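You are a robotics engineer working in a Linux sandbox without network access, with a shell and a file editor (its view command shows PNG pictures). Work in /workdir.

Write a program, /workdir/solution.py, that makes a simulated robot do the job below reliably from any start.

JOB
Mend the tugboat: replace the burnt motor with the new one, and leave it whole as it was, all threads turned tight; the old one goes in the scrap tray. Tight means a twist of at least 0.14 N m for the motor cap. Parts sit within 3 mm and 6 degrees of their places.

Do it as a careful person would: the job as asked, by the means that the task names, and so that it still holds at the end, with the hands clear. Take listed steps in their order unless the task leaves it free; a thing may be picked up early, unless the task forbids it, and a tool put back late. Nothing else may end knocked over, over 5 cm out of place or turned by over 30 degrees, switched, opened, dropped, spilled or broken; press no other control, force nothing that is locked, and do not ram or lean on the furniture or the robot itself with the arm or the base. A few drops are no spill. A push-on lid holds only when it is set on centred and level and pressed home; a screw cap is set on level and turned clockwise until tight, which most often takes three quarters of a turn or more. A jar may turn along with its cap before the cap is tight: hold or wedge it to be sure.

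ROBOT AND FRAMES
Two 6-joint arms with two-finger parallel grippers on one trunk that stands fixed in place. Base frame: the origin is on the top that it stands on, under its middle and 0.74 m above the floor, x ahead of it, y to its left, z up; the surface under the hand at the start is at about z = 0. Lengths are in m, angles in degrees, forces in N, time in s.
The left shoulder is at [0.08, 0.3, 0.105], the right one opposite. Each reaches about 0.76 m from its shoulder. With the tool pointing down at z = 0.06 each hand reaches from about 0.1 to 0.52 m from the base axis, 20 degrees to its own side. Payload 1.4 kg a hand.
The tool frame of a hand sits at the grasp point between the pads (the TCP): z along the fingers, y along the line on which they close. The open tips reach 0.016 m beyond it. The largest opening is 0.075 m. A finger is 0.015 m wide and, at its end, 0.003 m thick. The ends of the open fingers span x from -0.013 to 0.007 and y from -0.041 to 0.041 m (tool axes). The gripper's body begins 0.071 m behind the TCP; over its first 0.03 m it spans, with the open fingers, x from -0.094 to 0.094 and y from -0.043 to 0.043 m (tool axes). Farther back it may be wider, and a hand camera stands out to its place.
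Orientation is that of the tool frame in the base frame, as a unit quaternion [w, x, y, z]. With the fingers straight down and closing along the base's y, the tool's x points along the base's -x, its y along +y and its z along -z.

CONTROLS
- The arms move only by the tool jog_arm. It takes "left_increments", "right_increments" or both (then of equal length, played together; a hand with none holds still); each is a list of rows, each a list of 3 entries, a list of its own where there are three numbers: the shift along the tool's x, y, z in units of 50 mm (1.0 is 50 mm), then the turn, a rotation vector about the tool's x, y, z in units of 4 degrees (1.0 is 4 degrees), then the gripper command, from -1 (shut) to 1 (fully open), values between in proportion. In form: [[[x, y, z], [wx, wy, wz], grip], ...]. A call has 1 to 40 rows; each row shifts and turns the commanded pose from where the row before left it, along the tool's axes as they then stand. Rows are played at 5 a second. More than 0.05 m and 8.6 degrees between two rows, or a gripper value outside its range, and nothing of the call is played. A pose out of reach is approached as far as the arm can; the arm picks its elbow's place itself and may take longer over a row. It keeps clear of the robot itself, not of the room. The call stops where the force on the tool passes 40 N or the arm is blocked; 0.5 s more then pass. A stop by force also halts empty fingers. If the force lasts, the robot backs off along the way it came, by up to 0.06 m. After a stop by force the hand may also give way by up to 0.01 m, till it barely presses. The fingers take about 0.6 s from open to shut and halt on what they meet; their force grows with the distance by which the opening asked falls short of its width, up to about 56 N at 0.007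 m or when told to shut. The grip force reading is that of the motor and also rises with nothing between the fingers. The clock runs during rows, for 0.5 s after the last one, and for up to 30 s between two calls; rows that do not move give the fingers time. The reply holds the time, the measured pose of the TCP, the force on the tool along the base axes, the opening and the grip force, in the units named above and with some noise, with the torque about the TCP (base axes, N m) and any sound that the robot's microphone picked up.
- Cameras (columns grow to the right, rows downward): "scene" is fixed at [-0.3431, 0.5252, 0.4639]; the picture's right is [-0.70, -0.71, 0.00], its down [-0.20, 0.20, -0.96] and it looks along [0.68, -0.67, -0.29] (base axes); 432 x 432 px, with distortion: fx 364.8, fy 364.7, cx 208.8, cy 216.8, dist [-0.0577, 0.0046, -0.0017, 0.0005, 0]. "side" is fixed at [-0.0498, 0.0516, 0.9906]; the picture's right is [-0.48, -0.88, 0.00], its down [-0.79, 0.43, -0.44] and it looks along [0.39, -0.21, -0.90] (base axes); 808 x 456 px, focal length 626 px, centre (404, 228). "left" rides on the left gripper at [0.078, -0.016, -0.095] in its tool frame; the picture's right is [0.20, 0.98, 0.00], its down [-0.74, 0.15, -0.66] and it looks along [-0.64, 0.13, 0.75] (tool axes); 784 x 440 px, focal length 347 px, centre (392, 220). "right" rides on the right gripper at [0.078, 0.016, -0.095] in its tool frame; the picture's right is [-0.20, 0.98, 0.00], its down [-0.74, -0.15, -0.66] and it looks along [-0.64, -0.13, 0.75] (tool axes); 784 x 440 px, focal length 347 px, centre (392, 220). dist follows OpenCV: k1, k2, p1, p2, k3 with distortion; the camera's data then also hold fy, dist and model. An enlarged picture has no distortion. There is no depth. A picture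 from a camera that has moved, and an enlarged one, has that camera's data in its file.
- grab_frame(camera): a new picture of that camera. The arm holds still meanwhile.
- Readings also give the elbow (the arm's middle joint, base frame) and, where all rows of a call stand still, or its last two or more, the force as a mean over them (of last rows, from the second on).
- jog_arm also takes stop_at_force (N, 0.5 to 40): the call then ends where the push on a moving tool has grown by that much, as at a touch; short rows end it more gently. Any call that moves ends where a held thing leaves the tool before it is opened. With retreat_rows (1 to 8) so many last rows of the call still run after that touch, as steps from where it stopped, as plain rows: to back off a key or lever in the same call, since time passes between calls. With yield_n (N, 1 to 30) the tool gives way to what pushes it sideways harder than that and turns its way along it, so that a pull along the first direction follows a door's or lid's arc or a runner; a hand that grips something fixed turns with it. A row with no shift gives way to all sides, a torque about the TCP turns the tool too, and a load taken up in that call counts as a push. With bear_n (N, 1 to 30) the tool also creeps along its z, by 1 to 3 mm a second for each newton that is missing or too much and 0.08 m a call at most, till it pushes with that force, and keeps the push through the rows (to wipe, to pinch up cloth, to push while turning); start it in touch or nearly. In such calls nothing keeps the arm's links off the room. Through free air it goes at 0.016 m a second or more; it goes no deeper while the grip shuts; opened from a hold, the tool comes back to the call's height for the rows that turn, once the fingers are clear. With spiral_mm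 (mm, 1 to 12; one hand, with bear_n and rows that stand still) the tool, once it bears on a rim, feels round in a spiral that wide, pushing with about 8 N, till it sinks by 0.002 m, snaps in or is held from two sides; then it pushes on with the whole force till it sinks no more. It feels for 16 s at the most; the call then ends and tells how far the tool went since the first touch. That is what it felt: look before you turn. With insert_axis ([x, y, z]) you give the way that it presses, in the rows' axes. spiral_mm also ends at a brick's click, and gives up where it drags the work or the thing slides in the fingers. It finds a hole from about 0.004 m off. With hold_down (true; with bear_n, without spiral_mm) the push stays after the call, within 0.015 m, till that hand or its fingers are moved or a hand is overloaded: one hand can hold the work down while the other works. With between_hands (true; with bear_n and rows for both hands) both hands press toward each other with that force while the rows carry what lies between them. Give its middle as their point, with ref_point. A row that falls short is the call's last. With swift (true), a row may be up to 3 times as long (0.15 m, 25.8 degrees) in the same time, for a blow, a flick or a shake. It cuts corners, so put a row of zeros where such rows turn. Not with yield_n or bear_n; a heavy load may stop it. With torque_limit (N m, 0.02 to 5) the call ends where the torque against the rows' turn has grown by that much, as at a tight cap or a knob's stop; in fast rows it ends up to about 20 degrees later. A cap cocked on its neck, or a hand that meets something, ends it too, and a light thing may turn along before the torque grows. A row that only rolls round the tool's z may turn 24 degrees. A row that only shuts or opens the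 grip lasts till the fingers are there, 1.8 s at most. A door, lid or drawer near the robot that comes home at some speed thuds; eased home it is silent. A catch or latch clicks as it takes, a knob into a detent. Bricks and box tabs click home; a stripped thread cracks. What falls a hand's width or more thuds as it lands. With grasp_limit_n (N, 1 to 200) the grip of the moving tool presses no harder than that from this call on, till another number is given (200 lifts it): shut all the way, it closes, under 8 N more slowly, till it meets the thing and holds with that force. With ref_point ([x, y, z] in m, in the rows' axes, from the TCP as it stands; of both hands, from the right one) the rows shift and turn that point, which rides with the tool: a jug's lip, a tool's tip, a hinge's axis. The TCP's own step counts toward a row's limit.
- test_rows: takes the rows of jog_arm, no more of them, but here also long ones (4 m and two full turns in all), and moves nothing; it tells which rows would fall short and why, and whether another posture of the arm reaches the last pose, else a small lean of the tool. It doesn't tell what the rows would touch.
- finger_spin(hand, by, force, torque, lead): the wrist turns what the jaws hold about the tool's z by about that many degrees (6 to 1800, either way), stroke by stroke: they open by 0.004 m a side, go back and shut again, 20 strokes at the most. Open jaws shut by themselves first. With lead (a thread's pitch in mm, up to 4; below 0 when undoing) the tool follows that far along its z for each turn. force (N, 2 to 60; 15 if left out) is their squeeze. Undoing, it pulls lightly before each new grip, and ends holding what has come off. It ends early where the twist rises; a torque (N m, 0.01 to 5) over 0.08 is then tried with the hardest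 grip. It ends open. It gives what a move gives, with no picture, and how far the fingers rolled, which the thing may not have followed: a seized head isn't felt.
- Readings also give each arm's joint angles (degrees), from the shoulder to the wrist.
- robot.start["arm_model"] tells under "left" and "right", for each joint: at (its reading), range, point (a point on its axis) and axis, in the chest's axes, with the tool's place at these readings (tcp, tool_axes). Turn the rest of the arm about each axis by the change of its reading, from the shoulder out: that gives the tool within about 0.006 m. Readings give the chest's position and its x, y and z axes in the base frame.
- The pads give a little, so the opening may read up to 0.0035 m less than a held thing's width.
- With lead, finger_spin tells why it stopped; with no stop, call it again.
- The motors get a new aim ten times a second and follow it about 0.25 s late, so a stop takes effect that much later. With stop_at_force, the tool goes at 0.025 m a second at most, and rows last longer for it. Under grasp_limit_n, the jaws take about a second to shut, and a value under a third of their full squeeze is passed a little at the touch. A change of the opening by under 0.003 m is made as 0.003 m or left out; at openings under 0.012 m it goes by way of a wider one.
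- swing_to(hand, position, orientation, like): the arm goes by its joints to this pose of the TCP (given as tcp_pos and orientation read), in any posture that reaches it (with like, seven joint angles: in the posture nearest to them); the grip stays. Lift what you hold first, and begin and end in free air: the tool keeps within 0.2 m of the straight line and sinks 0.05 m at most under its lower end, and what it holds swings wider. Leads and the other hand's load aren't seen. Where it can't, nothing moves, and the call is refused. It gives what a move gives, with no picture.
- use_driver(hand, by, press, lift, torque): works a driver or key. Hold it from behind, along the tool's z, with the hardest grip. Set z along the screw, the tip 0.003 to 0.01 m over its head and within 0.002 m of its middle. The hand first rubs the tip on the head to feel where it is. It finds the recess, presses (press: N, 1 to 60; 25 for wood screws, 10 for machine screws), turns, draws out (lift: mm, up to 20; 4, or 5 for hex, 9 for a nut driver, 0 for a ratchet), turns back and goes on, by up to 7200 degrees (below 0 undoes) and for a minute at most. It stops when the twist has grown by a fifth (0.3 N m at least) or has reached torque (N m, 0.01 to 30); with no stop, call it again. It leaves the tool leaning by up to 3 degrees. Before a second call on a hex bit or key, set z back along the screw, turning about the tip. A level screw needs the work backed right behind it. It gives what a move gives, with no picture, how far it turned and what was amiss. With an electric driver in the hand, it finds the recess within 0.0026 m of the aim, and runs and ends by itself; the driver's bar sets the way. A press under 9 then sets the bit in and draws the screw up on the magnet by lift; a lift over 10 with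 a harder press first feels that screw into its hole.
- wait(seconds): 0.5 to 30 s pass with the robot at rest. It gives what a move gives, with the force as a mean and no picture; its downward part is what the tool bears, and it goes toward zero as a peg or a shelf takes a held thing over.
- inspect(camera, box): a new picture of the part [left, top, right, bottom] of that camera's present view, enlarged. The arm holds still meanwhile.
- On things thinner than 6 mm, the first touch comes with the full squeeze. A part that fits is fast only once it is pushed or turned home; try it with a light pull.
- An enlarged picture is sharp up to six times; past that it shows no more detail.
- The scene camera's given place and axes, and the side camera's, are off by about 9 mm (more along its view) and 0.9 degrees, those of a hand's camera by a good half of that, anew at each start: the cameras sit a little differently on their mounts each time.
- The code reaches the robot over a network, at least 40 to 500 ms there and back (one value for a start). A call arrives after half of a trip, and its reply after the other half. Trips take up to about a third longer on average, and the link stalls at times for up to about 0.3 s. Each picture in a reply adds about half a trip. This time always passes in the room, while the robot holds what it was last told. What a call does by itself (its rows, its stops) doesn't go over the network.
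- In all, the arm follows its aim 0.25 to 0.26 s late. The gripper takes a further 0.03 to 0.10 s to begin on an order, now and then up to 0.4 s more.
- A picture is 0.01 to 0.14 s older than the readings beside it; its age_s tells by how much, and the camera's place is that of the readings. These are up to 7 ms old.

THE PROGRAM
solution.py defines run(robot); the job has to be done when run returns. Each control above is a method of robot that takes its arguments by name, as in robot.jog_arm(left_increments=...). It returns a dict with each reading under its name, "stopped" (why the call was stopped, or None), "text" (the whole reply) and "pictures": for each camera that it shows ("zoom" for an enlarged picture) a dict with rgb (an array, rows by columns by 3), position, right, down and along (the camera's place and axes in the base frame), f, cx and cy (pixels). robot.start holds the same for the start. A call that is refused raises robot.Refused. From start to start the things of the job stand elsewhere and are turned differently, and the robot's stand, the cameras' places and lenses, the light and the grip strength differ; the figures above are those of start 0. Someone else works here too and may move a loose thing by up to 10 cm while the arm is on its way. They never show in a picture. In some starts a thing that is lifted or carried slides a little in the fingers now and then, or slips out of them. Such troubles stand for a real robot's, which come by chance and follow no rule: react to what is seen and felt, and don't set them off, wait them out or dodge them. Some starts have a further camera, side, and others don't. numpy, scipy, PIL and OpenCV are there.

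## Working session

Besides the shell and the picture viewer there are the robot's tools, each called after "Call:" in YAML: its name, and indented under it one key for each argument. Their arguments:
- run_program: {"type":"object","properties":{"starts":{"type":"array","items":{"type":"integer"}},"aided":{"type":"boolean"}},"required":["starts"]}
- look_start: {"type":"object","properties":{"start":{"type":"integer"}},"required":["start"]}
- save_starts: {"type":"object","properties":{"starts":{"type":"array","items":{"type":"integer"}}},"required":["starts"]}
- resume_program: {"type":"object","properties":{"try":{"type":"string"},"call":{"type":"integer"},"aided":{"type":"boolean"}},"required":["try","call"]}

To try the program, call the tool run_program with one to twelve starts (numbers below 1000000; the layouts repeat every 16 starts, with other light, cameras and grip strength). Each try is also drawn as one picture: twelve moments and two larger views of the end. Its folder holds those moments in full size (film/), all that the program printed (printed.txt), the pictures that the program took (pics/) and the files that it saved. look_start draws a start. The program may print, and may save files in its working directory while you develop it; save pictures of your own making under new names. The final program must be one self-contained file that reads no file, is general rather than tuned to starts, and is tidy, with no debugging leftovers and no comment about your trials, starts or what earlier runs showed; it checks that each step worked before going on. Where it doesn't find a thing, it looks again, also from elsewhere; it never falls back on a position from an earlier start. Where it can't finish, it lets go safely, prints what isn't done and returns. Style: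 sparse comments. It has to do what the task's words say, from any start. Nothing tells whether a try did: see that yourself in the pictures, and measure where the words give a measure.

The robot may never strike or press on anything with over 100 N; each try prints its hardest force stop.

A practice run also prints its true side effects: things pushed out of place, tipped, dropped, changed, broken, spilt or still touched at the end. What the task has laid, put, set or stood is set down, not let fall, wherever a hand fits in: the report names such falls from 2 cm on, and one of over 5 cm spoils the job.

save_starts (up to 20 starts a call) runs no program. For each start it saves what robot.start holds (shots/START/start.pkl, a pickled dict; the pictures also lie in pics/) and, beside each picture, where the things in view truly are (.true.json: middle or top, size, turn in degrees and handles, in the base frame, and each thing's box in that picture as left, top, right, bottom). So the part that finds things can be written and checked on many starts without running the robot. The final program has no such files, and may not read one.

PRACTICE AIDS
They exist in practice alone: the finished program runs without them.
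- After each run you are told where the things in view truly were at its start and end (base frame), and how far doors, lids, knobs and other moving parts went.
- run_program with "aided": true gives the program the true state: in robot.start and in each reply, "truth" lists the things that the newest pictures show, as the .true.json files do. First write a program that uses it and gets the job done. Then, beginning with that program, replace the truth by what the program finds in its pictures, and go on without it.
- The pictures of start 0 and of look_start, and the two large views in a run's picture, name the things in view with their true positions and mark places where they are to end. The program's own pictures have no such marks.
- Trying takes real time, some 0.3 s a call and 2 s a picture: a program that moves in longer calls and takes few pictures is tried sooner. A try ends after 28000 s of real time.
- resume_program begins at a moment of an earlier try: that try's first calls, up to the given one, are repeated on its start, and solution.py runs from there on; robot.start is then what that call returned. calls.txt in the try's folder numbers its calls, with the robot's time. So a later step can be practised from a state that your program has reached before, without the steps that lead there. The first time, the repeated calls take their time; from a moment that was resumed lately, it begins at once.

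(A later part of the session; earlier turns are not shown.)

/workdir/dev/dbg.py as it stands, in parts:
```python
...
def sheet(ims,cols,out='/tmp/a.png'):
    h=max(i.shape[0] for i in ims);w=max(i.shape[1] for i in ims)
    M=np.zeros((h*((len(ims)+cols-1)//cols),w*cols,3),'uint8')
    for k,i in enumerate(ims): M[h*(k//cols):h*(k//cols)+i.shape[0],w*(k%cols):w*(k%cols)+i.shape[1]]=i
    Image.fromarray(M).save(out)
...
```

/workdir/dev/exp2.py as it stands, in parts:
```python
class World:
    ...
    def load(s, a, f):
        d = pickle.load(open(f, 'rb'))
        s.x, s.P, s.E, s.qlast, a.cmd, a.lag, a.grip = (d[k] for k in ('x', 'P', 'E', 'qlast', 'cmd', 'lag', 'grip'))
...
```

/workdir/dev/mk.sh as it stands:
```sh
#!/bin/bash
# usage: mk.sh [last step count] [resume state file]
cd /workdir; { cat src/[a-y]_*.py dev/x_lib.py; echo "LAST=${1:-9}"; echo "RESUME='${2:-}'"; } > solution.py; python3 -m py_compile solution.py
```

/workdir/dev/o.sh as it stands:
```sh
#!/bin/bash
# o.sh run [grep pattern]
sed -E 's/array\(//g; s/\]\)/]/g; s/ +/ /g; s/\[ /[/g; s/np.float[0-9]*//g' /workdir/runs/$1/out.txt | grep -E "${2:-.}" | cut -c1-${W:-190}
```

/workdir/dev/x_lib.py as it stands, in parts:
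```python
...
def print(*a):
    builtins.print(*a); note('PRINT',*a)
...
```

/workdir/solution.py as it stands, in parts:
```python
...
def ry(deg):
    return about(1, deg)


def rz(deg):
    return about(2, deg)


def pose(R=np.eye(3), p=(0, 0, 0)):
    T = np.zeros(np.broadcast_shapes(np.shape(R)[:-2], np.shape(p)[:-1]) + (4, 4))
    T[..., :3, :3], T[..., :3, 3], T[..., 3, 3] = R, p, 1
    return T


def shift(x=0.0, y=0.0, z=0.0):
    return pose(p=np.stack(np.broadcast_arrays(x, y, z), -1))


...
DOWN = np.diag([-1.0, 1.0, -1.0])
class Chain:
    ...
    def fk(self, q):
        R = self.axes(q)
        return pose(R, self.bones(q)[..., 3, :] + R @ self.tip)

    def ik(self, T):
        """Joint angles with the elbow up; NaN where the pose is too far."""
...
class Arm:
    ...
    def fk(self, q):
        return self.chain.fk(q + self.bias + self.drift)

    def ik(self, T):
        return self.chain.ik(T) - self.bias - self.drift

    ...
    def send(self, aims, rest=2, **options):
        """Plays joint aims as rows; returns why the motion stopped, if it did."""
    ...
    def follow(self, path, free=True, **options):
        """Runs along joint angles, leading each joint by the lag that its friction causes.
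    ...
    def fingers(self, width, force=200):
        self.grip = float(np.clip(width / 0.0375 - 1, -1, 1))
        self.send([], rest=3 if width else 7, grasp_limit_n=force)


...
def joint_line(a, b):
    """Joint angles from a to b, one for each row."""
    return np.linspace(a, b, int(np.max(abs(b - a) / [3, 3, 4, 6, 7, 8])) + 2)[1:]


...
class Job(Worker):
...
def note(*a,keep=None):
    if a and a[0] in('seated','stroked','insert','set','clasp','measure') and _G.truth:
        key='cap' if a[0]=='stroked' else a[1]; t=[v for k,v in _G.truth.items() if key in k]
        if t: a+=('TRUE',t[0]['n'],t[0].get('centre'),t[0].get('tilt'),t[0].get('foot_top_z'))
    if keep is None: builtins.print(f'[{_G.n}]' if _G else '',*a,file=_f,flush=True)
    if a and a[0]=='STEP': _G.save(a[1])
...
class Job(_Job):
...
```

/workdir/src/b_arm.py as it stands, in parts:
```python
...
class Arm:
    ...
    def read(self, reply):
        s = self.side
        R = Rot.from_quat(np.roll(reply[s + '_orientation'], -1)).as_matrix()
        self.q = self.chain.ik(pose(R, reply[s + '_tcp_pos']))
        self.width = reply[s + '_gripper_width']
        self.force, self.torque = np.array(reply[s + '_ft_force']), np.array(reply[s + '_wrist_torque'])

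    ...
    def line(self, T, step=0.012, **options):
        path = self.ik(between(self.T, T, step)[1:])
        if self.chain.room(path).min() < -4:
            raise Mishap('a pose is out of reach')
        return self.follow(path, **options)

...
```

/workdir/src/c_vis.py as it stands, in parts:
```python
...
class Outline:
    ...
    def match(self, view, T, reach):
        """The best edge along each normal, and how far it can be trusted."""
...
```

View /tmp/a.png

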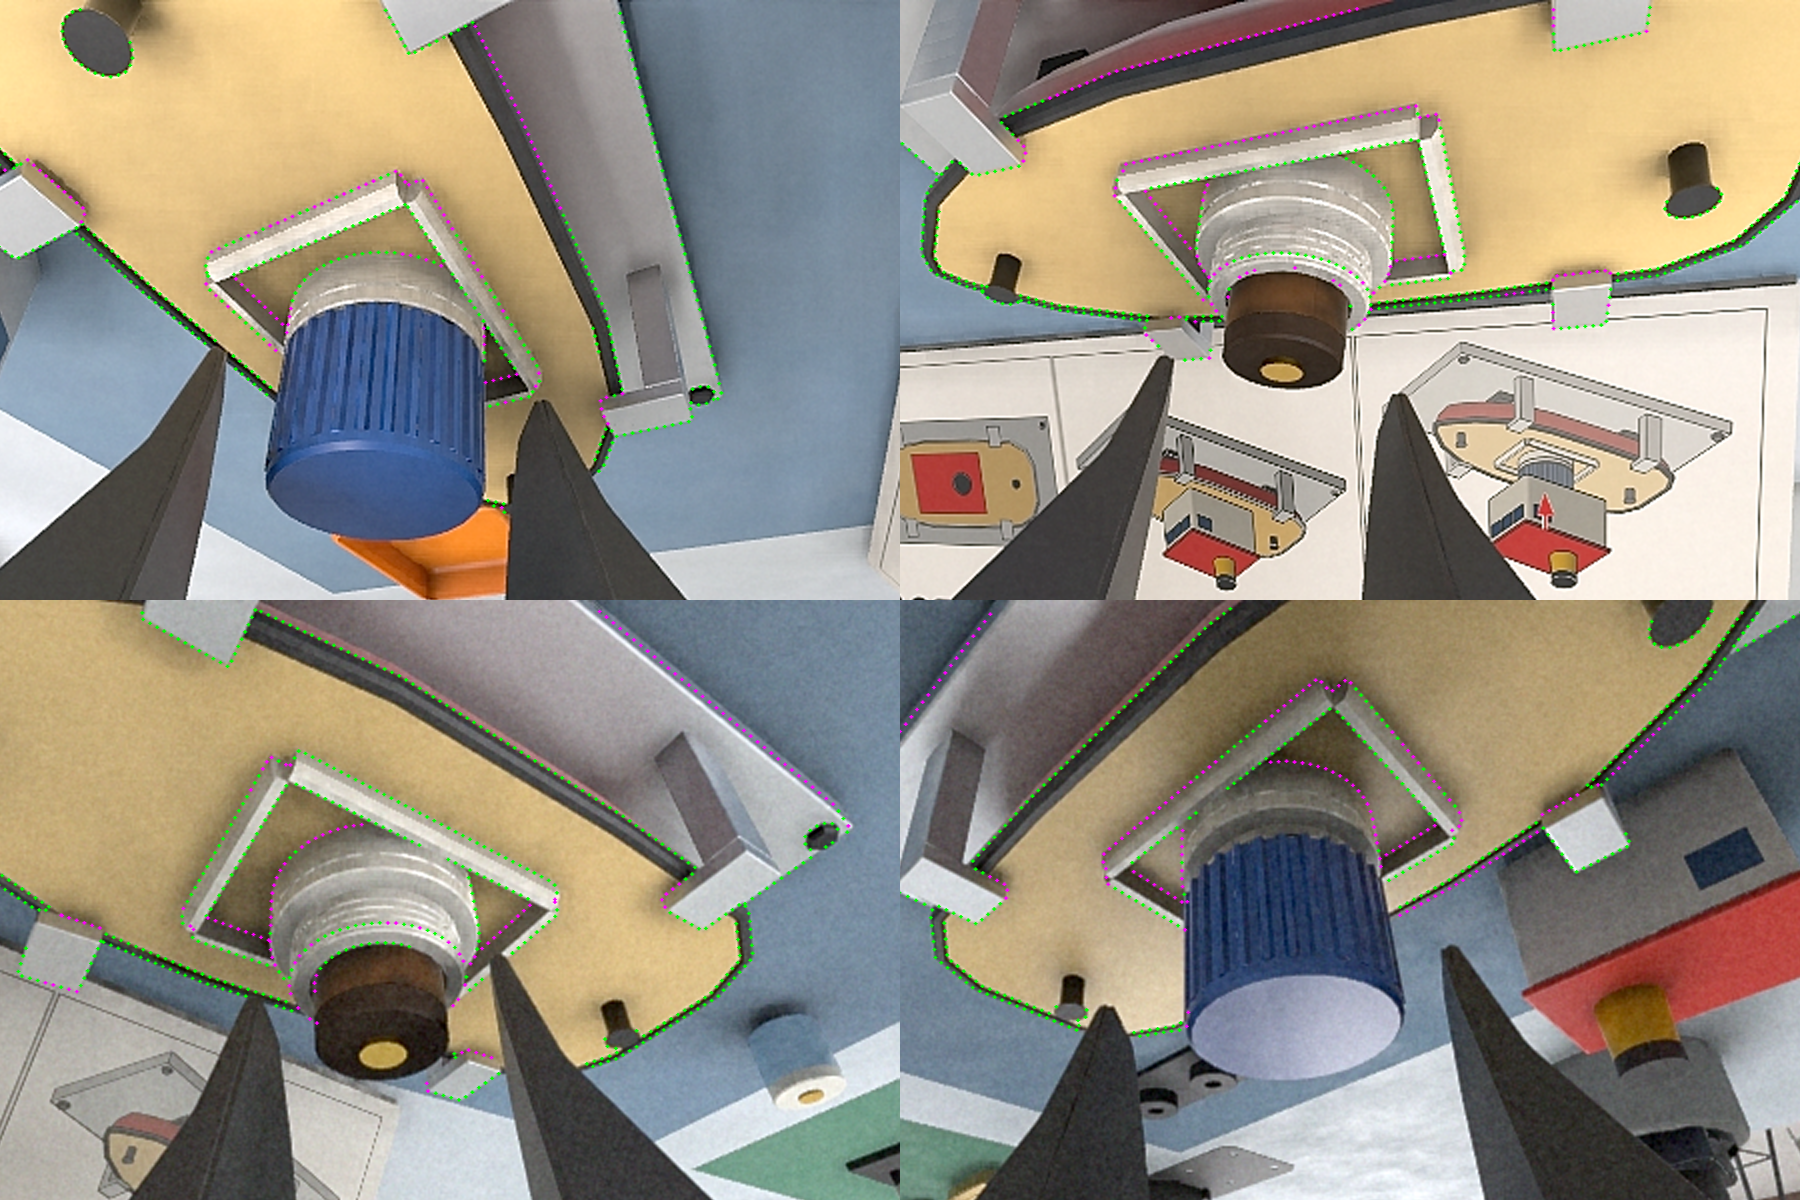

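```bash
cd /workdir; cat >> dev/dbg.py <<'E'
def plot(series,w=520,h=380,title=''):
    o=np.full((h,w,3),255,'uint8'); X=np.concatenate([s[0] for s in series]); Y=np.concatenate([s[1] for s in series])
    x0,x1,y0,y1=X.min(),X.max()+1e-9,Y.min(),Y.max()+1e-9
    px=lambda x,y:(int(35+(x-x0)/(x1-x0)*(w-45)),int(h-20-(y-y0)/(y1-y0)*(h-40)))
    for lo,hi,ax in((x0,x1,0),(y0,y1,1)):
        st=10**np.floor(np.log10((hi-lo)/3)); st*=5 if (hi-lo)/st>20 else 2 if (hi-lo)/st>10 else 1
        for t in np.arange(np.ceil(lo/st),hi/st)*st:
            a,b=(px(t,y0),px(t,y1)) if ax==0 else (px(x0,t),px(x1,t)); cv2.line(o,a,b,(220,220,220),1)
            cv2.putText(o,f'{t:.3g}',(a[0]-10,h-5) if ax==0 else (0,a[1]+4),0,0.35,(0,0,0),1,cv2.LINE_AA)
    for k,s in enumerate(series):
        col=[(0,0,200),(220,0,0),(0,150,0),(200,120,0),(150,0,150),(0,150,150)][k%6]; P=[px(x,y) for x,y in zip(*s[:2])]
        for p in P: cv2.circle(o,p,2,col,-1,cv2.LINE_AA)
        if len(s)>2: cv2.polylines(o,[np.array(P)],False,col,1,cv2.LINE_AA)
    cv2.putText(o,title,(45,14),0,0.5,(0,0,0),1,cv2.LINE_AA); return o
E
cat > /tmp/t.py <<'E'
exec(open('/workdir/dev/dbg.py').read())
h=np.load('/workdir/runs/021_start1/h.npy')
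sheet([plot([(h[:77,i],h[:77,6+i],1),(h[77:,i],h[77:,6+i])],title=str(i)) for i in range(6)],3)
print((h[77:,:6]-h[77:,6:]))
E
python3 /tmp/t.py
```

```text
[[-0.44 -1.13  1.05 -1.29 -1.   -0.49]
 [-0.42 -1.14  1.03 -1.27 -1.   -0.47]
 [-0.42 -1.12  0.98 -1.24 -1.   -0.47]
 [ 0.39  1.07 -1.6   1.37  1.    0.88]
 [ 0.34  1.01 -1.44  1.07  0.89  0.57]
 [ 0.32  0.97 -1.36  1.03  0.89  0.55]
 [-0.38 -0.86  1.   -1.3  -0.92 -0.58]
 [-0.51 -1.32  1.02 -1.37 -1.17 -0.55]
 [-0.3  -1.12  0.88 -1.21 -0.86 -0.4 ]
 [-0.58 -1.02  0.86 -1.23 -1.18 -0.85]
 [ 0.36  0.82 -1.21  1.14  0.99  0.92]
 [ 0.37  0.7  -1.44  1.18  0.8   0.66]
 [ 0.36  0.91 -1.58  1.37  0.79  0.49]
 [ 0.41  1.11 -1.73  1.51  1.14  0.73]]
```

View /tmp/a.png

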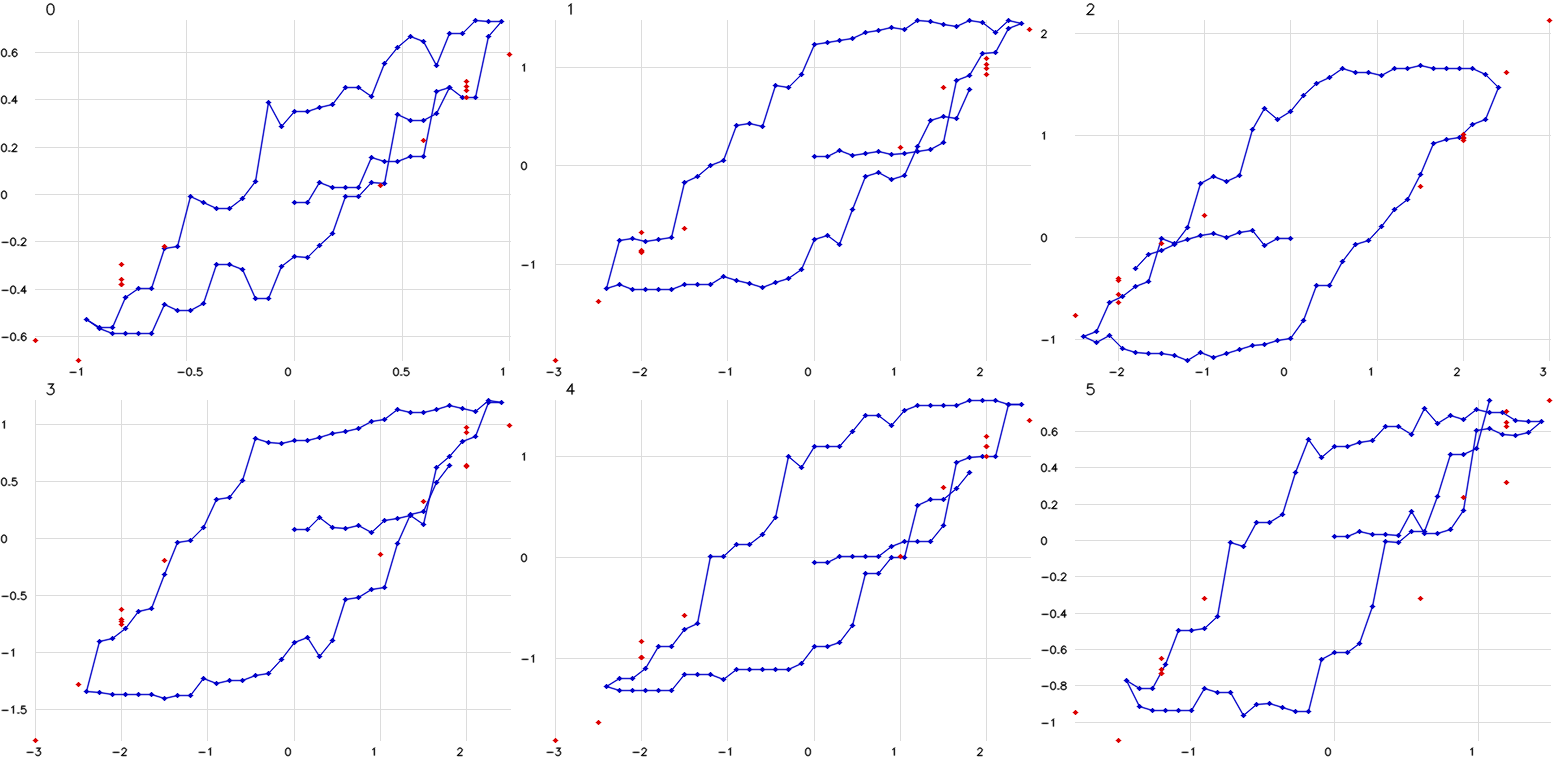

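```bash
cd /workdir; cat > /tmp/t.py <<'E'
exec(open('/workdir/dev/dbg.py').read())
h=np.load('/workdir/runs/021_start1/h.npy')
log=pickle.load(open('/workdir/runs/021_start1/log.pkl','rb'))
L=[l['r'] for l in log if 'right_tcp_pos' in l['r']][-len(h):]
for k in list(range(24,50))+list(range(58,77)):
    r,p=L[k],L[k-1]
    print(k,f'{h[k,1]:5.2f}',np.delete(np.array(r['right_joint angles'])-p['right_joint angles'],2),(np.array(r['right_tcp_pos'])-p['right_tcp_pos'])*1e3,r['right_ft_force'],r['right_wrist_torque'],round(r['time']-p['time'],1))
print(L[-1]['right_orientation'],L[-1]['right_joint angles'])
E
python3 /tmp/t.py
```

```text
24  1.20 [ 0.   0.   0.  -0.1 -0.1  0. ] [ 0.1 -0.2  0.1] [-0.9, -0.3, -0.3] [-0.01, -0.01, 0.01] 1.4
25  1.05 [-0.1  0.   0.   0.1  0.   0. ] [-0.1 -0.1  0. ] [-0.2, -0.1, 0.2] [-0.04, -0.04, 0.02] 1.4
26  0.90 [-0.1 -0.1  0.  -0.1 -0.1 -0.1] [ 0.3 -0.2  0. ] [2.5, 0.7, -0.2] [-0.07, 0.01, -0.02] 1.4
27  0.75 [ 0.   0.   0.  -0.1  0.   0. ] [ 0.1 -0.1  0. ] [3.1, 1.0, 0.9] [-0.08, 0.0, -0.02] 1.3
28  0.60 [0.  0.  0.1 0.  0.  0. ] [-0.1  0.  -0.1] [3.2, 0.2, 1.7] [-0.06, -0.01, -0.02] 1.4
29  0.45 [-0.1  0.   0.   0.  -0.1  0. ] [-0.1  0.1  0. ] [4.0, 0.4, 1.0] [-0.11, 0.02, -0.04] 1.4
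30  0.30 [ 0.   0.   0.   0.  -0.1  0. ] [ 0.1  0.4 -0.1] [6.2, 1.2, 1.7] [-0.11, 0.05, -0.01] 1.4
31  0.15 [0. 0. 0. 0. 0. 0.] [-0.1 -0.1 -0.1] [5.2, 0.7, 2.6] [-0.08, 0.04, -0.05] 1.3
32  0.00 [ 0.  -0.1  0.   0.   0.   0. ] [-0.1  0.   0. ] [7.1, 0.7, 2.2] [-0.13, 0.05, -0.04] 1.4
33 -0.15 [ 0.  -0.3  0.2  0.  -0.2 -0.1] [-0.7  0.3  0.3] [7.0, 0.7, 2.7] [-0.09, 0.11, -0.06] 1.4
34 -0.30 [ 0.  -0.1  0.3 -0.1  0.   0. ] [-1.6  0.1 -0.7] [6.9, 1.0, 3.4] [-0.06, 0.14, -0.07] 1.4
35 -0.45 [-0.3  0.   0.1  0.  -0.6 -0.1] [-0.3  0.3 -0.5] [5.3, 1.0, 2.1] [-0.11, 0.09, -0.08] 1.3
36 -0.60 [-0.1 -0.4  0.2 -0.3 -0.2 -0.3] [0.6 0.1 0.4] [6.9, 1.3, 2.5] [-0.13, 0.14, -0.05] 1.4
37 -0.75 [ 0.   0.   0.1 -0.1  0.   0. ] [-0.2  0.1 -0.9] [7.6, 1.8, 3.0] [-0.14, 0.16, -0.07] 1.4
38 -0.90 [0.  0.  0.1 0.  0.  0. ] [-0.1  0.  -0.1] [6.6, 1.7, 3.1] [-0.05, 0.11, -0.06] 1.4
39 -1.05 [ 0.  -0.4  0.2 -0.3 -0.1 -0.1] [0.5 0.4 0.6] [6.9, 1.5, 2.9] [-0.12, 0.12, -0.07] 1.3
40 -1.20 [ 0.  -0.1  0.1 -0.1 -0.1  0. ] [-0.3  0.1 -0.5] [7.4, 1.1, 2.8] [-0.09, 0.15, -0.07] 1.4
41 -1.35 [-0.2  0.   0.1 -0.1 -0.6 -0.4] [-0.3  0.9 -0.4] [7.3, 1.7, 2.9] [-0.11, 0.15, -0.06] 1.5
42 -1.50 [ 0.  -0.1  0.2 -0.2  0.   0. ] [ 0.1  0.1 -0.9] [7.2, 1.0, 1.8] [-0.05, 0.13, -0.02] 1.4
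43 -1.65 [-0.1 -0.6  0.4 -0.4 -0.2  0. ] [-0.2 -0.2  0.7] [5.7, 2.4, 3.0] [-0.12, 0.13, 0.0] 1.4
44 -1.80 [ 0.   0.   0.   0.   0.  -0.1] [-0.1  0.  -0.1] [5.5, 0.9, 3.2] [-0.09, 0.13, -0.04] 1.3
45 -1.95 [-0.1  0.   0.  -0.1 -0.1 -0.1] [ 0.6  0.4 -0.2] [5.9, 1.9, 2.7] [-0.08, 0.1, -0.06] 1.4
46 -2.10 [-0.1  0.   0.2 -0.2 -0.2 -0.1] [-0.2 -0.3 -0.7] [5.2, 0.1, 2.2] [-0.07, 0.11, -0.08] 1.4
47 -2.25 [0.  0.  0.1 0.  0.  0. ] [-0.1  0.  -0.1] [5.8, 0.8, 2.3] [-0.09, 0.13, -0.02] 1.3
48 -2.40 [ 0.  -0.4  0.2 -0.3 -0.2 -0.1] [0.4 0.4 0.4] [7.0, 1.0, 2.9] [-0.09, 0.16, -0.06] 1.4
49 -2.25 [ 0.  -0.1  0.2 -0.1  0.  -0.2] [-0.5 -0.1 -0.7] [6.1, 1.4, 2.3] [-0.1, 0.11, -0.05] 1.4
58 -0.90 [0.1 0.  0.  0.  0.  0. ] [0.1 0.4 0.1] [-2.6, 0.1, -1.6] [0.05, -0.01, 0.03] 1.4
59 -0.75 [0. 0. 0. 0. 0. 0.] [-0.1  0.   0.1] [-3.6, -0.3, -1.9] [0.02, -0.04, 0.04] 1.4
60 -0.60 [ 0.   0.  -0.1  0.1  0.   0.1] [-0.2 -0.1  0. ] [-4.3, -1.6, -3.3] [0.07, -0.09, 0.03] 1.4
61 -0.45 [-0.1  0.   0.   0.   0.  -0.1] [ 0.2 -0.5  0.2] [-6.4, 0.2, -3.2] [0.08, -0.07, 0.05] 1.3
62 -0.30 [0.  0.  0.  0.  0.1 0. ] [0.2 0.  0.1] [-5.3, -0.2, -3.7] [0.09, -0.06, 0.0] 1.4
63 -0.15 [ 0.2  0.  -0.1  0.   0.1  0.3] [-0.1  0.5  0.2] [-5.5, -0.4, -3.8] [0.11, -0.06, 0.08] 1.4
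64 -0.00 [ 0.   0.4 -0.2  0.2  0.1  0.1] [ 0.1 -0.3 -0.4] [-5.3, -1.2, -4.0] [0.07, -0.14, 0.07] 1.4
65  0.15 [0. 0. 0. 0. 0. 0.] [0.2 0.  0.2] [-6.4, -1.1, -3.9] [0.09, -0.15, 0.08] 1.4
66  0.30 [ 0.   0.  -0.1  0.   0.   0. ] [ 0.2  0.1 -0.1] [-6.1, -1.1, -4.3] [0.1, -0.11, 0.05] 1.3
67  0.45 [ 0.   0.4 -0.2  0.2  0.1  0.1] [ 0.2 -0.2 -0.4] [-6.6, -0.5, -3.6] [0.14, -0.14, 0.07] 1.4
68  0.60 [ 0.2  0.3 -0.4  0.3  0.6  0.5] [ 0.5 -0.7  1. ] [-7.0, -0.8, -3.2] [0.09, -0.13, 0.01] 1.4
69  0.75 [0. 0. 0. 0. 0. 0.] [0.2 0.  0.1] [-6.2, -1.5, -4.3] [0.09, -0.1, 0.06] 1.4
70  0.90 [ 0.   0.  -0.1  0.1  0.1 -0.1] [-0.5 -0.2  0.2] [-5.9, -1.5, -3.6] [0.13, -0.11, 0.03] 1.3
71  1.05 [0. 0. 0. 0. 0. 0.] [0.2 0.  0.1] [-6.7, -1.2, -3.3] [0.07, -0.11, 0.07] 1.4
72  1.20 [ 0.3  0.2 -0.3  0.4  0.5  0.2] [ 0.5 -0.2  1.1] [-5.9, -2.1, -3.3] [0.11, -0.11, 0.04] 1.4
73  1.35 [ 0.   0.3 -0.2  0.2  0.1  0.2] [-0.5 -0.2 -0.2] [-6.2, -2.0, -4.0] [0.12, -0.11, 0.02] 1.4
74  1.50 [0. 0. 0. 0. 0. 0.] [0.2 0.  0.1] [-7.0, -1.2, -4.2] [0.13, -0.14, 0.05] 1.4
75  1.65 [ 0.   0.1 -0.1  0.2  0.1  0. ] [-0.9 -0.2  0.4] [-6.3, -1.8, -4.0] [0.12, -0.13, 0.02] 1.3
76  1.80 [ 0.1  0.3 -0.2  0.2  0.1  0.3] [-0.1  0.1 -0.4] [-7.4, -1.8, -4.0] [0.14, -0.12, 0.07] 1.4
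[-0.019, -0.498, 0.867, -0.002] [2.1, -0.3, 0.0, 111.2, 70.9, 91.2, -57.7]
```

```bash
cd /workdir; cat > dev/e30.py <<'E'
def _run(g):
    j=Job(g); a=j.arms[0]; a.fingers(0.03); rng=np.random.default_rng(0)
    for T in (pose(rz(60)@DOWN,[0.3,-0.36,0.1]),pose(rz(-30)@ry(-15)@DOWN,[0.42,-0.45,0.1])):
        q=a.ik(T); a.follow(joint_line(a.q,q)); q=a.q.copy()
        down=a.ik(shift(z=-0.01)@a.T)-q; way=np.where(abs(down)>0.01,np.sign(down),1); note('down',down)
        for run_up,n,rest in((0.6,1,2),(1.2,1,2),(1.2,2,2),(2.5,3,2)):
            P=[];E=[]
            for k in range(7):
                d=rng.normal(0,0.2,6)*(k>2)
                back=q+d-way*(a.lag+run_up)
                a.send([back,back,back]+list(np.linspace(q+d-way*(run_up-a.lag),q+d+way*a.lag,n+1)[1:]),rest=rest)
                P.append((a.T[:3,3]-a.fk(q+d)[:3,3])*1e3); E.append(a.q-q-d)
            note(run_up,n,rest,'mean',np.mean(P,0),'sd',np.std(P,0),'joints',np.mean(E,0),np.std(E,0))
            note('    ',np.array(P).round(1).tolist())
            p=a.T[:3,3]; a.send([],rest=8); note('     creep',(a.T[:3,3]-p)*1e3)
E
dev/mk.sh; cat dev/e30.py >> solution.py
```

```text
(no output)
```

Call:
run_program:
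  starts: [6,3]

```text
start 6: the program ran to its end; ended at 142 s after 67 calls; force stops 0; side effects: none; picture: runs/032_start6/film.png
truly, at the start (base frame, m): new motor middle [0.307, 0.181, 0.018], turned 24.0 degrees; boat cabin middle [0.297, -0.01, 0.08], turned -90.0 degrees; scrap tray top [0.227, -0.195, 0.004], turned -90.0 degrees; push pin middle [0.357, 0.381, 0.017], turned -90.0 degrees; drive link middle [0.324, 0.382, 0.017], turned -90.0 degrees; scrap tray middle [0.227, -0.195, 0.011], turned -90.0 degrees; link stand middle [0.337, 0.408, 0.009], turned -90.0 degrees; push pin middle [0.357, 0.435, 0.017], turned -90.0 degrees; drive link middle [0.324, 0.436, 0.017], turned -90.0 degrees; drive motor middle [0.244, 0.38, 0.008], turned -94.0 degrees; leaflet middle [0.482, -0.136, 0.133], turned -100.0 degrees; drive motor middle [0.244, 0.44, 0.008], turned -84.0 degrees; drive cover middle [0.167, 0.34, 0.006], turned -87.0 degrees; motor stand middle [0.177, 0.15, 0.006], turned -90.0 degrees; drive cover middle [0.167, 0.43, 0.006], turned -94.0 degrees; leaflet middle [0.531, 0.58, 0.133], turned -90.0 degrees
truly, at the end (base frame, m): new motor middle [0.307, 0.181, 0.018], turned 24.0 degrees; boat cabin middle [0.297, -0.01, 0.08], turned -90.0 degrees; scrap tray top [0.227, -0.195, 0.004], turned -90.0 degrees; push pin middle [0.357, 0.381, 0.017], turned -90.0 degrees; drive link middle [0.324, 0.382, 0.017], turned -90.0 degrees; link stand middle [0.337, 0.408, 0.009], turned -90.0 degrees; push pin middle [0.357, 0.435, 0.017], turned -90.0 degrees; drive link middle [0.324, 0.436, 0.017], turned -90.0 degrees; drive motor middle [0.244, 0.38, 0.008], turned -94.0 degrees; drive motor middle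 [0.244, 0.44, 0.008], turned -84.0 degrees; drive cover middle [0.167, 0.34, 0.006], turned -87.0 degrees; motor stand middle [0.177, 0.15, 0.006], turned -90.0 degrees; drive cover middle [0.167, 0.43, 0.006], turned -94.0 degrees; leaflet middle [0.531, 0.58, 0.133], turned -90.0 degrees; leaflet middle [0.482, -0.136, 0.133], turned -100.0 degrees; scrap tray middle [0.227, -0.195, 0.011], turned -90.0 degrees

start 3: the program ran to its end; ended at 139 s after 67 calls; force stops 0; side effects: none; picture: runs/032_start3/film.png
truly, at the start (base frame, m): new motor middle [0.328, 0.027, 0.018], turned -168.0 degrees; boat cabin middle [0.397, 0.09, 0.08], turned -90.0 degrees; scrap tray top [0.327, -0.095, 0.004], turned -90.0 degrees; motor stand middle [0.277, 0.25, 0.006], turned -90.0 degrees; drive link middle [0.424, 0.482, 0.017], turned -90.0 degrees; push pin middle [0.457, 0.481, 0.017], turned -90.0 degrees; drive motor middle [0.344, 0.48, 0.008], turned -94.0 degrees; drive cover middle [0.267, 0.44, 0.006], turned -87.0 degrees; scrap tray middle [0.327, -0.095, 0.011], turned -90.0 degrees; link stand middle [0.437, 0.508, 0.009], turned -90.0 degrees; drive link middle [0.424, 0.536, 0.017], turned -90.0 degrees; push pin middle [0.457, 0.535, 0.017], turned -90.0 degrees; leaflet middle [0.599, 0.0, 0.133], turned -92.0 degrees; leaflet middle [0.631, 0.68, 0.133], turned -90.0 degrees
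truly, at the end (base frame, m): new motor middle [0.328, 0.027, 0.018], turned -168.0 degrees; boat cabin middle [0.397, 0.09, 0.08], turned -90.0 degrees; scrap tray top [0.327, -0.095, 0.004], turned -90.0 degrees; motor stand middle [0.277, 0.25, 0.006], turned -90.0 degrees; drive link middle [0.424, 0.482, 0.017], turned -90.0 degrees; push pin middle [0.457, 0.481, 0.017], turned -90.0 degrees; drive motor middle [0.344, 0.48, 0.008], turned -94.0 degrees; drive cover middle [0.267, 0.44, 0.006], turned -87.0 degrees; link stand middle [0.437, 0.508, 0.009], turned -90.0 degrees; drive link middle [0.424, 0.536, 0.017], turned -90.0 degrees; push pin middle [0.457, 0.535, 0.017], turned -90.0 degrees; scrap tray middle [0.327, -0.095, 0.011], turned -90.0 degrees; leaflet middle [0.599, 0.0, 0.133], turned -92.0 degrees; leaflet middle [0.631, 0.68, 0.133], turned -90.0 degrees
```

```bash
cd /workdir; for r in 6 3; do W=200 dev/o.sh 032_start$r 'mean|down|creep' | cut -d' ' -f2-; done;  W=200 dev/o.sh 032_start6 '\[\['
```

```text
down [0. 0.31 1.99 -2.3 0. 0. ]
0.6 1 2 mean [-1.03 -1. -0.34] sd [0.63 0.55 0.77] joints [-0.15 -0.02 0.13 0.15 0.09 -0.56] [0.1 0.23 0.11 0.12 0.09 0.11]
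creep [-0.1 0.1 -0.2]
1.2 1 2 mean [-2.32 -0.45 -0.81] sd [0.71 0.37 0.52] joints [-0.07 -0.14 0.37 0.17 0.08 -0.3 ] [0.08 0.12 0.13 0.21 0.04 0.16]
creep [0. 0.1 -0.3]
1.2 2 2 mean [-1.16 -1.3 -0.43] sd [0.71 0.5 0.42] joints [-0.27 -0.09 0.2 0.08 0.02 -0.57] [0.12 0.15 0.14 0.14 0.08 0.18]
creep [-0. 0. -0.9]
2.5 3 2 mean [-0.67 -1.35 -0.05] sd [0.6 0.51 0.54] joints [-0.29 0.01 0.02 0.15 -0. -0.52] [0.13 0.2 0.24 0.17 0.12 0.21]
creep [-0.1 0.1 -0.2]
down [-0. 0.08 2.17 -2.24 0. -0. ]
0.6 1 2 mean [-0.27 -1.34 0.67] sd [0.59 0.75 0.83] joints [-0.19 -0.03 -0.1 0.04 -0.01 -0.1 ] [0.12 0.07 0.21 0.11 0.11 0.07]
creep [-0.1 0.1 -0.3]
1.2 1 2 mean [-0.47 -0.61 2.49] sd [0.82 0.79 1.04] joints [-0.21 -0.2 -0.28 0.33 -0.25 -0.09] [0.16 0.11 0.28 0.14 0.15 0.17]
creep [0. 0.1 -0.3]
1.2 2 2 mean [-0.92 -0.83 1.82] sd [0.66 0.76 1.3 ] joints [-0.23 -0.37 0.13 -0. -0.18 -0.05] [0.11 0.05 0.27 0.29 0.09 0.09]
creep [-0.1 0.1 -0.4]
2.5 3 2 mean [-1.62 -1.02 0.96] sd [0.96 0.37 0.9 ] joints [-0.3 -0.39 0.33 -0.07 -0.2 -0.13] [0.1 0.11 0.3 0.16 0.13 0.15]
creep [-0.1 0.1 -0.3]
down [-0. 0.31 1.99 -2.3 0. 0. ]
0.6 1 2 mean [-1.06 -0.66 0.17] sd [0.72 0.73 0.63] joints [-0.11 -0.49 0.42 -0.2 0.06 -0.25] [0.15 0.1 0.24 0.22 0.1 0.17]
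creep [0.2 0. -0.5]
1.2 1 2 mean [-1.56 -0.21 -0.65] sd [0.97 0.7 0.64] joints [-0.13 -0.5 0.61 -0.26 -0.12 -0.4 ] [0.12 0.3 0.24 0.18 0.11 0.12]
creep [-0.1 0. -0.2]
1.2 2 2 mean [-0.63 -0.12 0.11] sd [0.31 0.53 0.57] joints [-0.04 -0.25 0.21 -0.06 -0.02 -0.15] [0.15 0.14 0.12 0.19 0.09 0.15]
creep [-0.1 0.1 -0.3]
2.5 3 2 mean [-0.13 -0.58 -0.14] sd [0.69 0.49 0.62] joints [-0.21 -0.24 0.23 -0.21 -0.14 -0.33] [0.13 0.17 0.3 0.22 0.05 0.13]
creep [-0.1 0.1 -0.2]
down [0. 0.05 2.2 -2.25 0. 0. ]
0.6 1 2 mean [0.71 0.83 -0.23] sd [0.48 0.62 0.67] joints [0.01 0.09 -0.06 -0.04 -0.16 0.56] [0.1 0.13 0.09 0.14 0.1 0.19]
creep [0. 0. 0.]
1.2 1 2 mean [2.07 1.84 -1.07] sd [0.85 0.66 1.52] joints [0.09 0.2 -0.02 -0.32 -0.43 0.69] [0.11 0.2 0.15 0.11 0.28 0.08]
creep [0. 0. 0.]
1.2 2 2 mean [2.99 0.95 -1.79] sd [1.02 1.25 1.17] joints [0.01 0.22 0.12 -0.72 -0.45 0.48] [0.18 0.09 0.17 0.19 0.12 0.09]
creep [0. 0. 0.]
2.5 3 2 mean [5.85 -0.66 -1.86] sd [0.93 0.89 0.68] joints [0.05 0.34 -0.05 -1.31 -0.28 -0.19] [0.13 0.16 0.08 0.23 0.09 0.11]
creep [0. 0. 0.]
[9] [[-0.1, -1.1, -0.2], [-1.0, -1.0, -1.1], [-0.3, -1.1, -0.6], [-0.9, -1.9, -1.5], [-2.0, -1.0, 1.0], [-1.5, 0.1, 0.2], [-1.3, -1.0, -0.2]]
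[17] [[-2.6, -0.5, -1.6], [-1.2, -0.4, -0.4], [-3.5, -0.9, -1.0], [-2.7, -0.3, 0.1], [-2.0, -1.0, -1.3], [-1.6, -0.3, -0.6], [-2.6, 0.2, -0.8]]
[25] [[-1.3, -1.7, -0.8], [-0.9, -1.3, -0.6], [-1.7, -1.3, 0.2], [-2.2, -2.0, 0.1], [-0.9, -0.9, -1.0], [-1.4, -0.3, -0.7], [0.2, -1.5, -0.2]]
[33] [[-0.8, -1.8, 0.2], [-0.3, -1.3, -0.2], [-1.5, -1.5, -0.4], [-1.5, -0.3, -0.3], [-0.6, -1.1, -0.8], [0.0, -1.9, 0.1], [-0.0, -1.6, 1.1]]
[42] [[-0.2, -1.6, 0.9], [-1.0, -1.1, -0.3], [-0.9, -2.3, -0.2], [-0.6, -2.0, 1.3], [-0.1, -1.5, 0.6], [0.0, 0.2, 0.2], [0.9, -1.0, 2.2]]
[50] [[0.2, 0.9, 1.2], [0.2, 0.1, 3.4], [0.5, -1.3, 3.6], [-1.9, -1.0, 0.7], [-0.3, -0.7, 3.3], [-0.6, -0.6, 2.5], [-1.3, -1.6, 2.7]]
[58] [[-1.2, -0.9, -0.8], [-0.4, -1.3, 2.5], [-1.4, -1.4, 1.0], [-0.5, -1.6, 1.9], [-1.7, 0.6, 1.8], [-1.5, -1.1, 3.5], [0.3, -0.0, 2.8]]
[66] [[-0.6, -0.7, 2.4], [-2.3, -0.8, -0.3], [0.1, -0.6, 1.8], [-1.7, -1.6, 1.3], [-2.9, -1.5, -0.1], [-2.0, -1.0, 0.9], [-1.8, -0.9, 0.7]]
```

```bash
cd /workdir; W=260 dev/o.sh 032_start3 | tail -14; cat > /tmp/t.py <<'E'
import pickle,numpy as np
log=pickle.load(open('/workdir/runs/032_start3/log.pkl','rb'))
for l in log[-17:]:
    r=l['r']; print(l['n'],r['time'],r['right_tcp_pos'],r['right_ft_force'],r['right_wrist_torque'],r['right_joint angles'],len(l['kw']['right_increments']))
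print(log[-2]['r']['text'])
E
python3 /tmp/t.py
```

```text
[35] down [0. 0.05 2.2 -2.25 0. 0. ]
[42] 0.6 1 2 mean [0.71 0.83 -0.23] sd [0.48 0.62 0.67] joints [0.01 0.09 -0.06 -0.04 -0.16 0.56] [0.1 0.13 0.09 0.14 0.1 0.19]
[42] [[0.2, 0.8, -0.0], [0.5, 1.0, -0.0], [0.9, 1.4, -0.5], [0.9, 1.2, 1.2], [1.7, -0.5, -0.9], [0.2, 1.4, -0.5], [0.6, 0.5, -0.9]]
[43] creep [0. 0. 0.]
[50] 1.2 1 2 mean [2.07 1.84 -1.07] sd [0.85 0.66 1.52] joints [0.09 0.2 -0.02 -0.32 -0.43 0.69] [0.11 0.2 0.15 0.11 0.28 0.08]
[50] [[2.0, 1.4, -0.6], [2.2, 1.3, -0.7], [2.4, 1.5, -0.8], [1.3, 3.1, -2.4], [0.7, 1.7, -3.7], [3.6, 1.3, -0.7], [2.4, 2.5, 1.5]]
[51] creep [0. 0. 0.]
[58] 1.2 2 2 mean [2.99 0.95 -1.79] sd [1.02 1.25 1.17] joints [0.01 0.22 0.12 -0.72 -0.45 0.48] [0.18 0.09 0.17 0.19 0.12 0.09]
[58] [[3.6, 1.5, -0.9], [3.6, 1.1, -1.1], [3.7, 0.9, -1.2], [1.3, -1.9, -0.9], [4.3, 1.3, -3.1], [1.9, 1.3, -4.1], [2.5, 2.4, -1.3]]
[59] creep [0. 0. 0.]
[66] 2.5 3 2 mean [5.85 -0.66 -1.86] sd [0.93 0.89 0.68] joints [0.05 0.34 -0.05 -1.31 -0.28 -0.19] [0.13 0.16 0.08 0.23 0.09 0.11]
[66] [[4.4, -0.1, -1.3], [4.9, -0.2, -1.5], [5.3, -0.5, -1.6], [6.3, -2.4, -2.3], [6.4, 0.7, -1.1], [6.4, -1.2, -1.9], [7.2, -1.0, -3.3]]
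[67] creep [0. 0. 0.]
[67] real 99 cpu 1
51 103.3 [0.4025, -0.39, 0.1081] [-12.2, 20.8, 2.9] [-0.79, -0.25, 0.34] [-16.1, 19.4, 0.0, 84.9, 66.8, 88.7, 6.3] 8
52 105.3 [0.4026, -0.3901, 0.1084] [-6.1, 17.3, 3.6] [-0.32, 0.33, 0.41] [-16.1, 19.3, 0.0, 84.9, 66.8, 88.7, 6.1] 7
53 107.3 [0.4026, -0.3905, 0.1082] [-4.8, 18.4, 4.3] [-0.36, 0.3, 0.35] [-16.1, 19.3, 0.0, 84.9, 66.7, 88.7, 6.0] 7
54 109.3 [0.4027, -0.3907, 0.1081] [-5.8, 17.8, 3.4] [-0.3, 0.28, 0.32] [-16.1, 19.3, 0.0, 84.9, 66.7, 88.7, 5.9] 7
55 111.3 [0.4031, -0.3902, 0.1079] [-13.0, 19.8, 1.5] [-0.78, -0.13, 0.39] [-16.1, 19.4, 0.0, 84.9, 66.7, 88.7, 6.0] 7
56 113.3 [0.4031, -0.3905, 0.1082] [-4.7, 17.0, 3.4] [-0.33, 0.36, 0.39] [-16.1, 19.4, 0.0, 84.8, 66.7, 88.7, 6.0] 7
57 115.4 [0.4032, -0.3908, 0.1084] [-5.7, 19.1, 2.4] [-0.14, 0.42, 0.34] [-16.1, 19.3, 0.0, 84.8, 66.6, 88.7, 5.8] 7
58 117.4 [0.4034, -0.3908, 0.1081] [-7.2, 18.3, 3.7] [-0.4, 0.33, 0.42] [-16.1, 19.4, 0.0, 84.8, 66.6, 88.8, 5.9] 7
59 119.6 [0.4034, -0.3908, 0.1081] [-6.4, 19.1, 4.7] [-0.59, 0.18, 0.4] [-16.1, 19.4, 0.0, 84.8, 66.6, 88.8, 5.9] 8
60 122.0 [0.4034, -0.3917, 0.108] [-5.5, 18.6, 5.1] [-0.89, 0.12, 0.55] [-16.1, 19.4, 0.0, 84.8, 66.5, 89.0, 5.3] 9
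61 124.5 [0.4039, -0.3918, 0.1078] [-4.4, 17.6, 6.5] [-1.01, 0.14, 0.61] [-16.1, 19.4, 0.0, 84.9, 66.4, 88.9, 5.3] 9
62 126.9 [0.4043, -0.3921, 0.1077] [-3.6, 18.3, 6.4] [-0.96, 0.13, 0.53] [-16.1, 19.4, 0.0, 84.9, 66.2, 88.9, 5.1] 9
63 129.3 [0.4048, -0.3918, 0.1074] [-4.6, 17.7, 4.7] [-0.55, 0.32, 0.46] [-16.1, 19.4, 0.0, 85.0, 66.0, 88.8, 5.2] 9
64 131.7 [0.4055, -0.3914, 0.1071] [-8.6, 20.1, 4.3] [-0.83, 0.22, 0.56] [-16.1, 19.4, 0.0, 85.0, 65.9, 88.8, 5.5] 9
65 134.1 [0.4056, -0.3917, 0.1072] [-6.7, 17.6, 3.7] [-0.4, 0.41, 0.46] [-16.1, 19.4, 0.0, 84.9, 65.9, 88.8, 5.2] 9
66 136.5 [0.4059, -0.3924, 0.1072] [-5.1, 18.4, 4.0] [-0.73, 0.33, 0.58] [-16.1, 19.4, 0.0, 85.0, 65.8, 88.8, 5.1] 9
67 138.7 [0.4059, -0.3924, 0.1072] [-5.3, 18.3, 4.9] [-0.86, 0.18, 0.56] [-16.1, 19.4, 0.0, 85.0, 65.8, 88.8, 5.1] 8
time: 136.5
left_tcp_pos: [0.4002, 0.2928, 0.1154]
left_orientation: [0.003, -0.003, 1.0, -0.009]
left_ft_force: [0.7, 0.2, -0.3]
left_mean force: [-0.02, -0.04, -0.09]
left_wrist_torque: [0.01, 0.0, -0.01]
left_gripper_width: 0.0751
left_grip_force: 0.0
left_joint angles: [0.6, 24.8, 0.0, 76.4, 78.4, 89.0, 0.9]
left_elbow: [0.1912, 0.299, 0.345]
right_tcp_pos: [0.4059, -0.3924, 0.1072]
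right_orientation: [0.086, 0.183, 0.979, 0.002]
right_ft_force: [-5.1, 18.4, 4.0]
right_mean force: [-4.15, 17.95, 4.05]
right_wrist_torque: [-0.73, 0.33, 0.58]
right_gripper_width: 0.029
right_grip_force: 0.0
right_joint angles: [-16.1, 19.4, 0.0, 85.0, 65.8, 88.8, 5.1]
right_elbow: [0.163, -0.33, 0.354]
right joints allow a turn about the tool's z of: [110.0, -130.0]
the right forearm leant on something, up to 25 N
chest position: [-0.0001, 0.0001, 0.1049]
chest axes: [[1.0, 0.0, 0.0001], [0.0, 1.0, -0.0002], [-0.0001, 0.0002, 1.0]]
```

View /workdir/runs/032_start3/film.png

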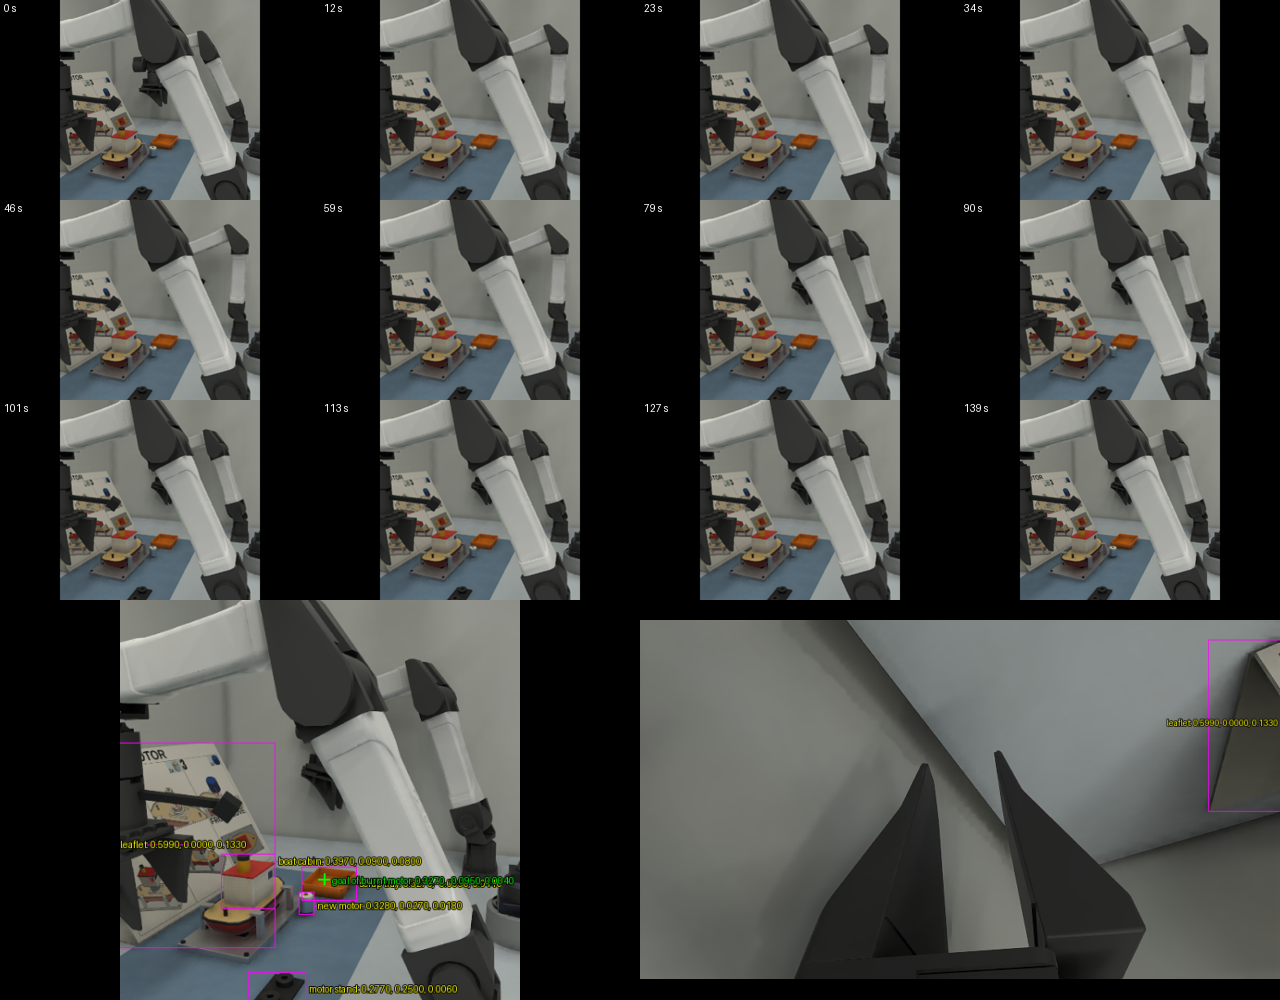

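```bash
cd /workdir; cat > /tmp/t.py <<'E'
import pickle,glob,collections,re
c=collections.Counter()
for f in sorted(glob.glob('/workdir/runs/*/log.pkl')):
    try: log=pickle.load(open(f,'rb'))
    except Exception as e: continue
    for l in log:
        for line in l['r'].get('text','').split('\n'):
            if re.match(r'(left_|right_|chest|time|(left|right) joints)',line): continue
            k=re.sub(r'-?[\d.]+','#',line)[:150]
            c[k]+=1
            if 'leant' in line or 'touch' in line and 'first' not in line: print(f[14:25],l['n'],line)
for k,v in c.most_common(): print(v,k)
E
python3 /tmp/t.py | awk '/^0/{if(n++<12)print;next}{print}'
```

```text
032_start3/ 35 the right forearm leant on something, up to 24 N
032_start3/ 36 the right forearm leant on something, up to 18 N
032_start3/ 37 the right forearm leant on something, up to 17 N
032_start3/ 38 the right forearm leant on something, up to 18 N
032_start3/ 39 the right forearm leant on something, up to 19 N
032_start3/ 40 the right forearm leant on something, up to 19 N
032_start3/ 41 the right forearm leant on something, up to 19 N
032_start3/ 42 the right forearm leant on something, up to 17 N
032_start3/ 43 the right forearm leant on something, up to 14 N
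032_start3/ 44 the right forearm leant on something, up to 21 N
032_start3/ 45 the right forearm leant on something, up to 24 N
032_start3/ 46 the right forearm leant on something, up to 21 N
636 taken
305 # times; it has an f, cx and cy of its own
35 stops so far: #, the hardest at # N
33 the right forearm leant on something, up to # N
29 stopped in row # (right hand): the force on the tool changed by as much as was asked; the commanded pose now lies on the row's line, as far along as t
13 stopped in row # (left hand): the force on the tool changed by as much as was asked; the commanded pose now lies on the row's line, as far along as th
6 stopped in row # (right hand): the force on the tool passed its limit at # N (the readings are from after the stop); the commanded pose is now the mea
4 heard: pop
2 fingers rolled: #
2 strokes: #
2 heard: snap
1 stopped: the grip shut on nothing
1 right hand out of reach, approached as far as the arm can: row # (row #: joint # at its end (# is at the shoulder); short by # m and # degrees)
1 the right tool went since the first touch: [#, #, #]
1 stopped in row # (right hand): the torque grew by the amount asked; the commanded pose is now the measured one
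```

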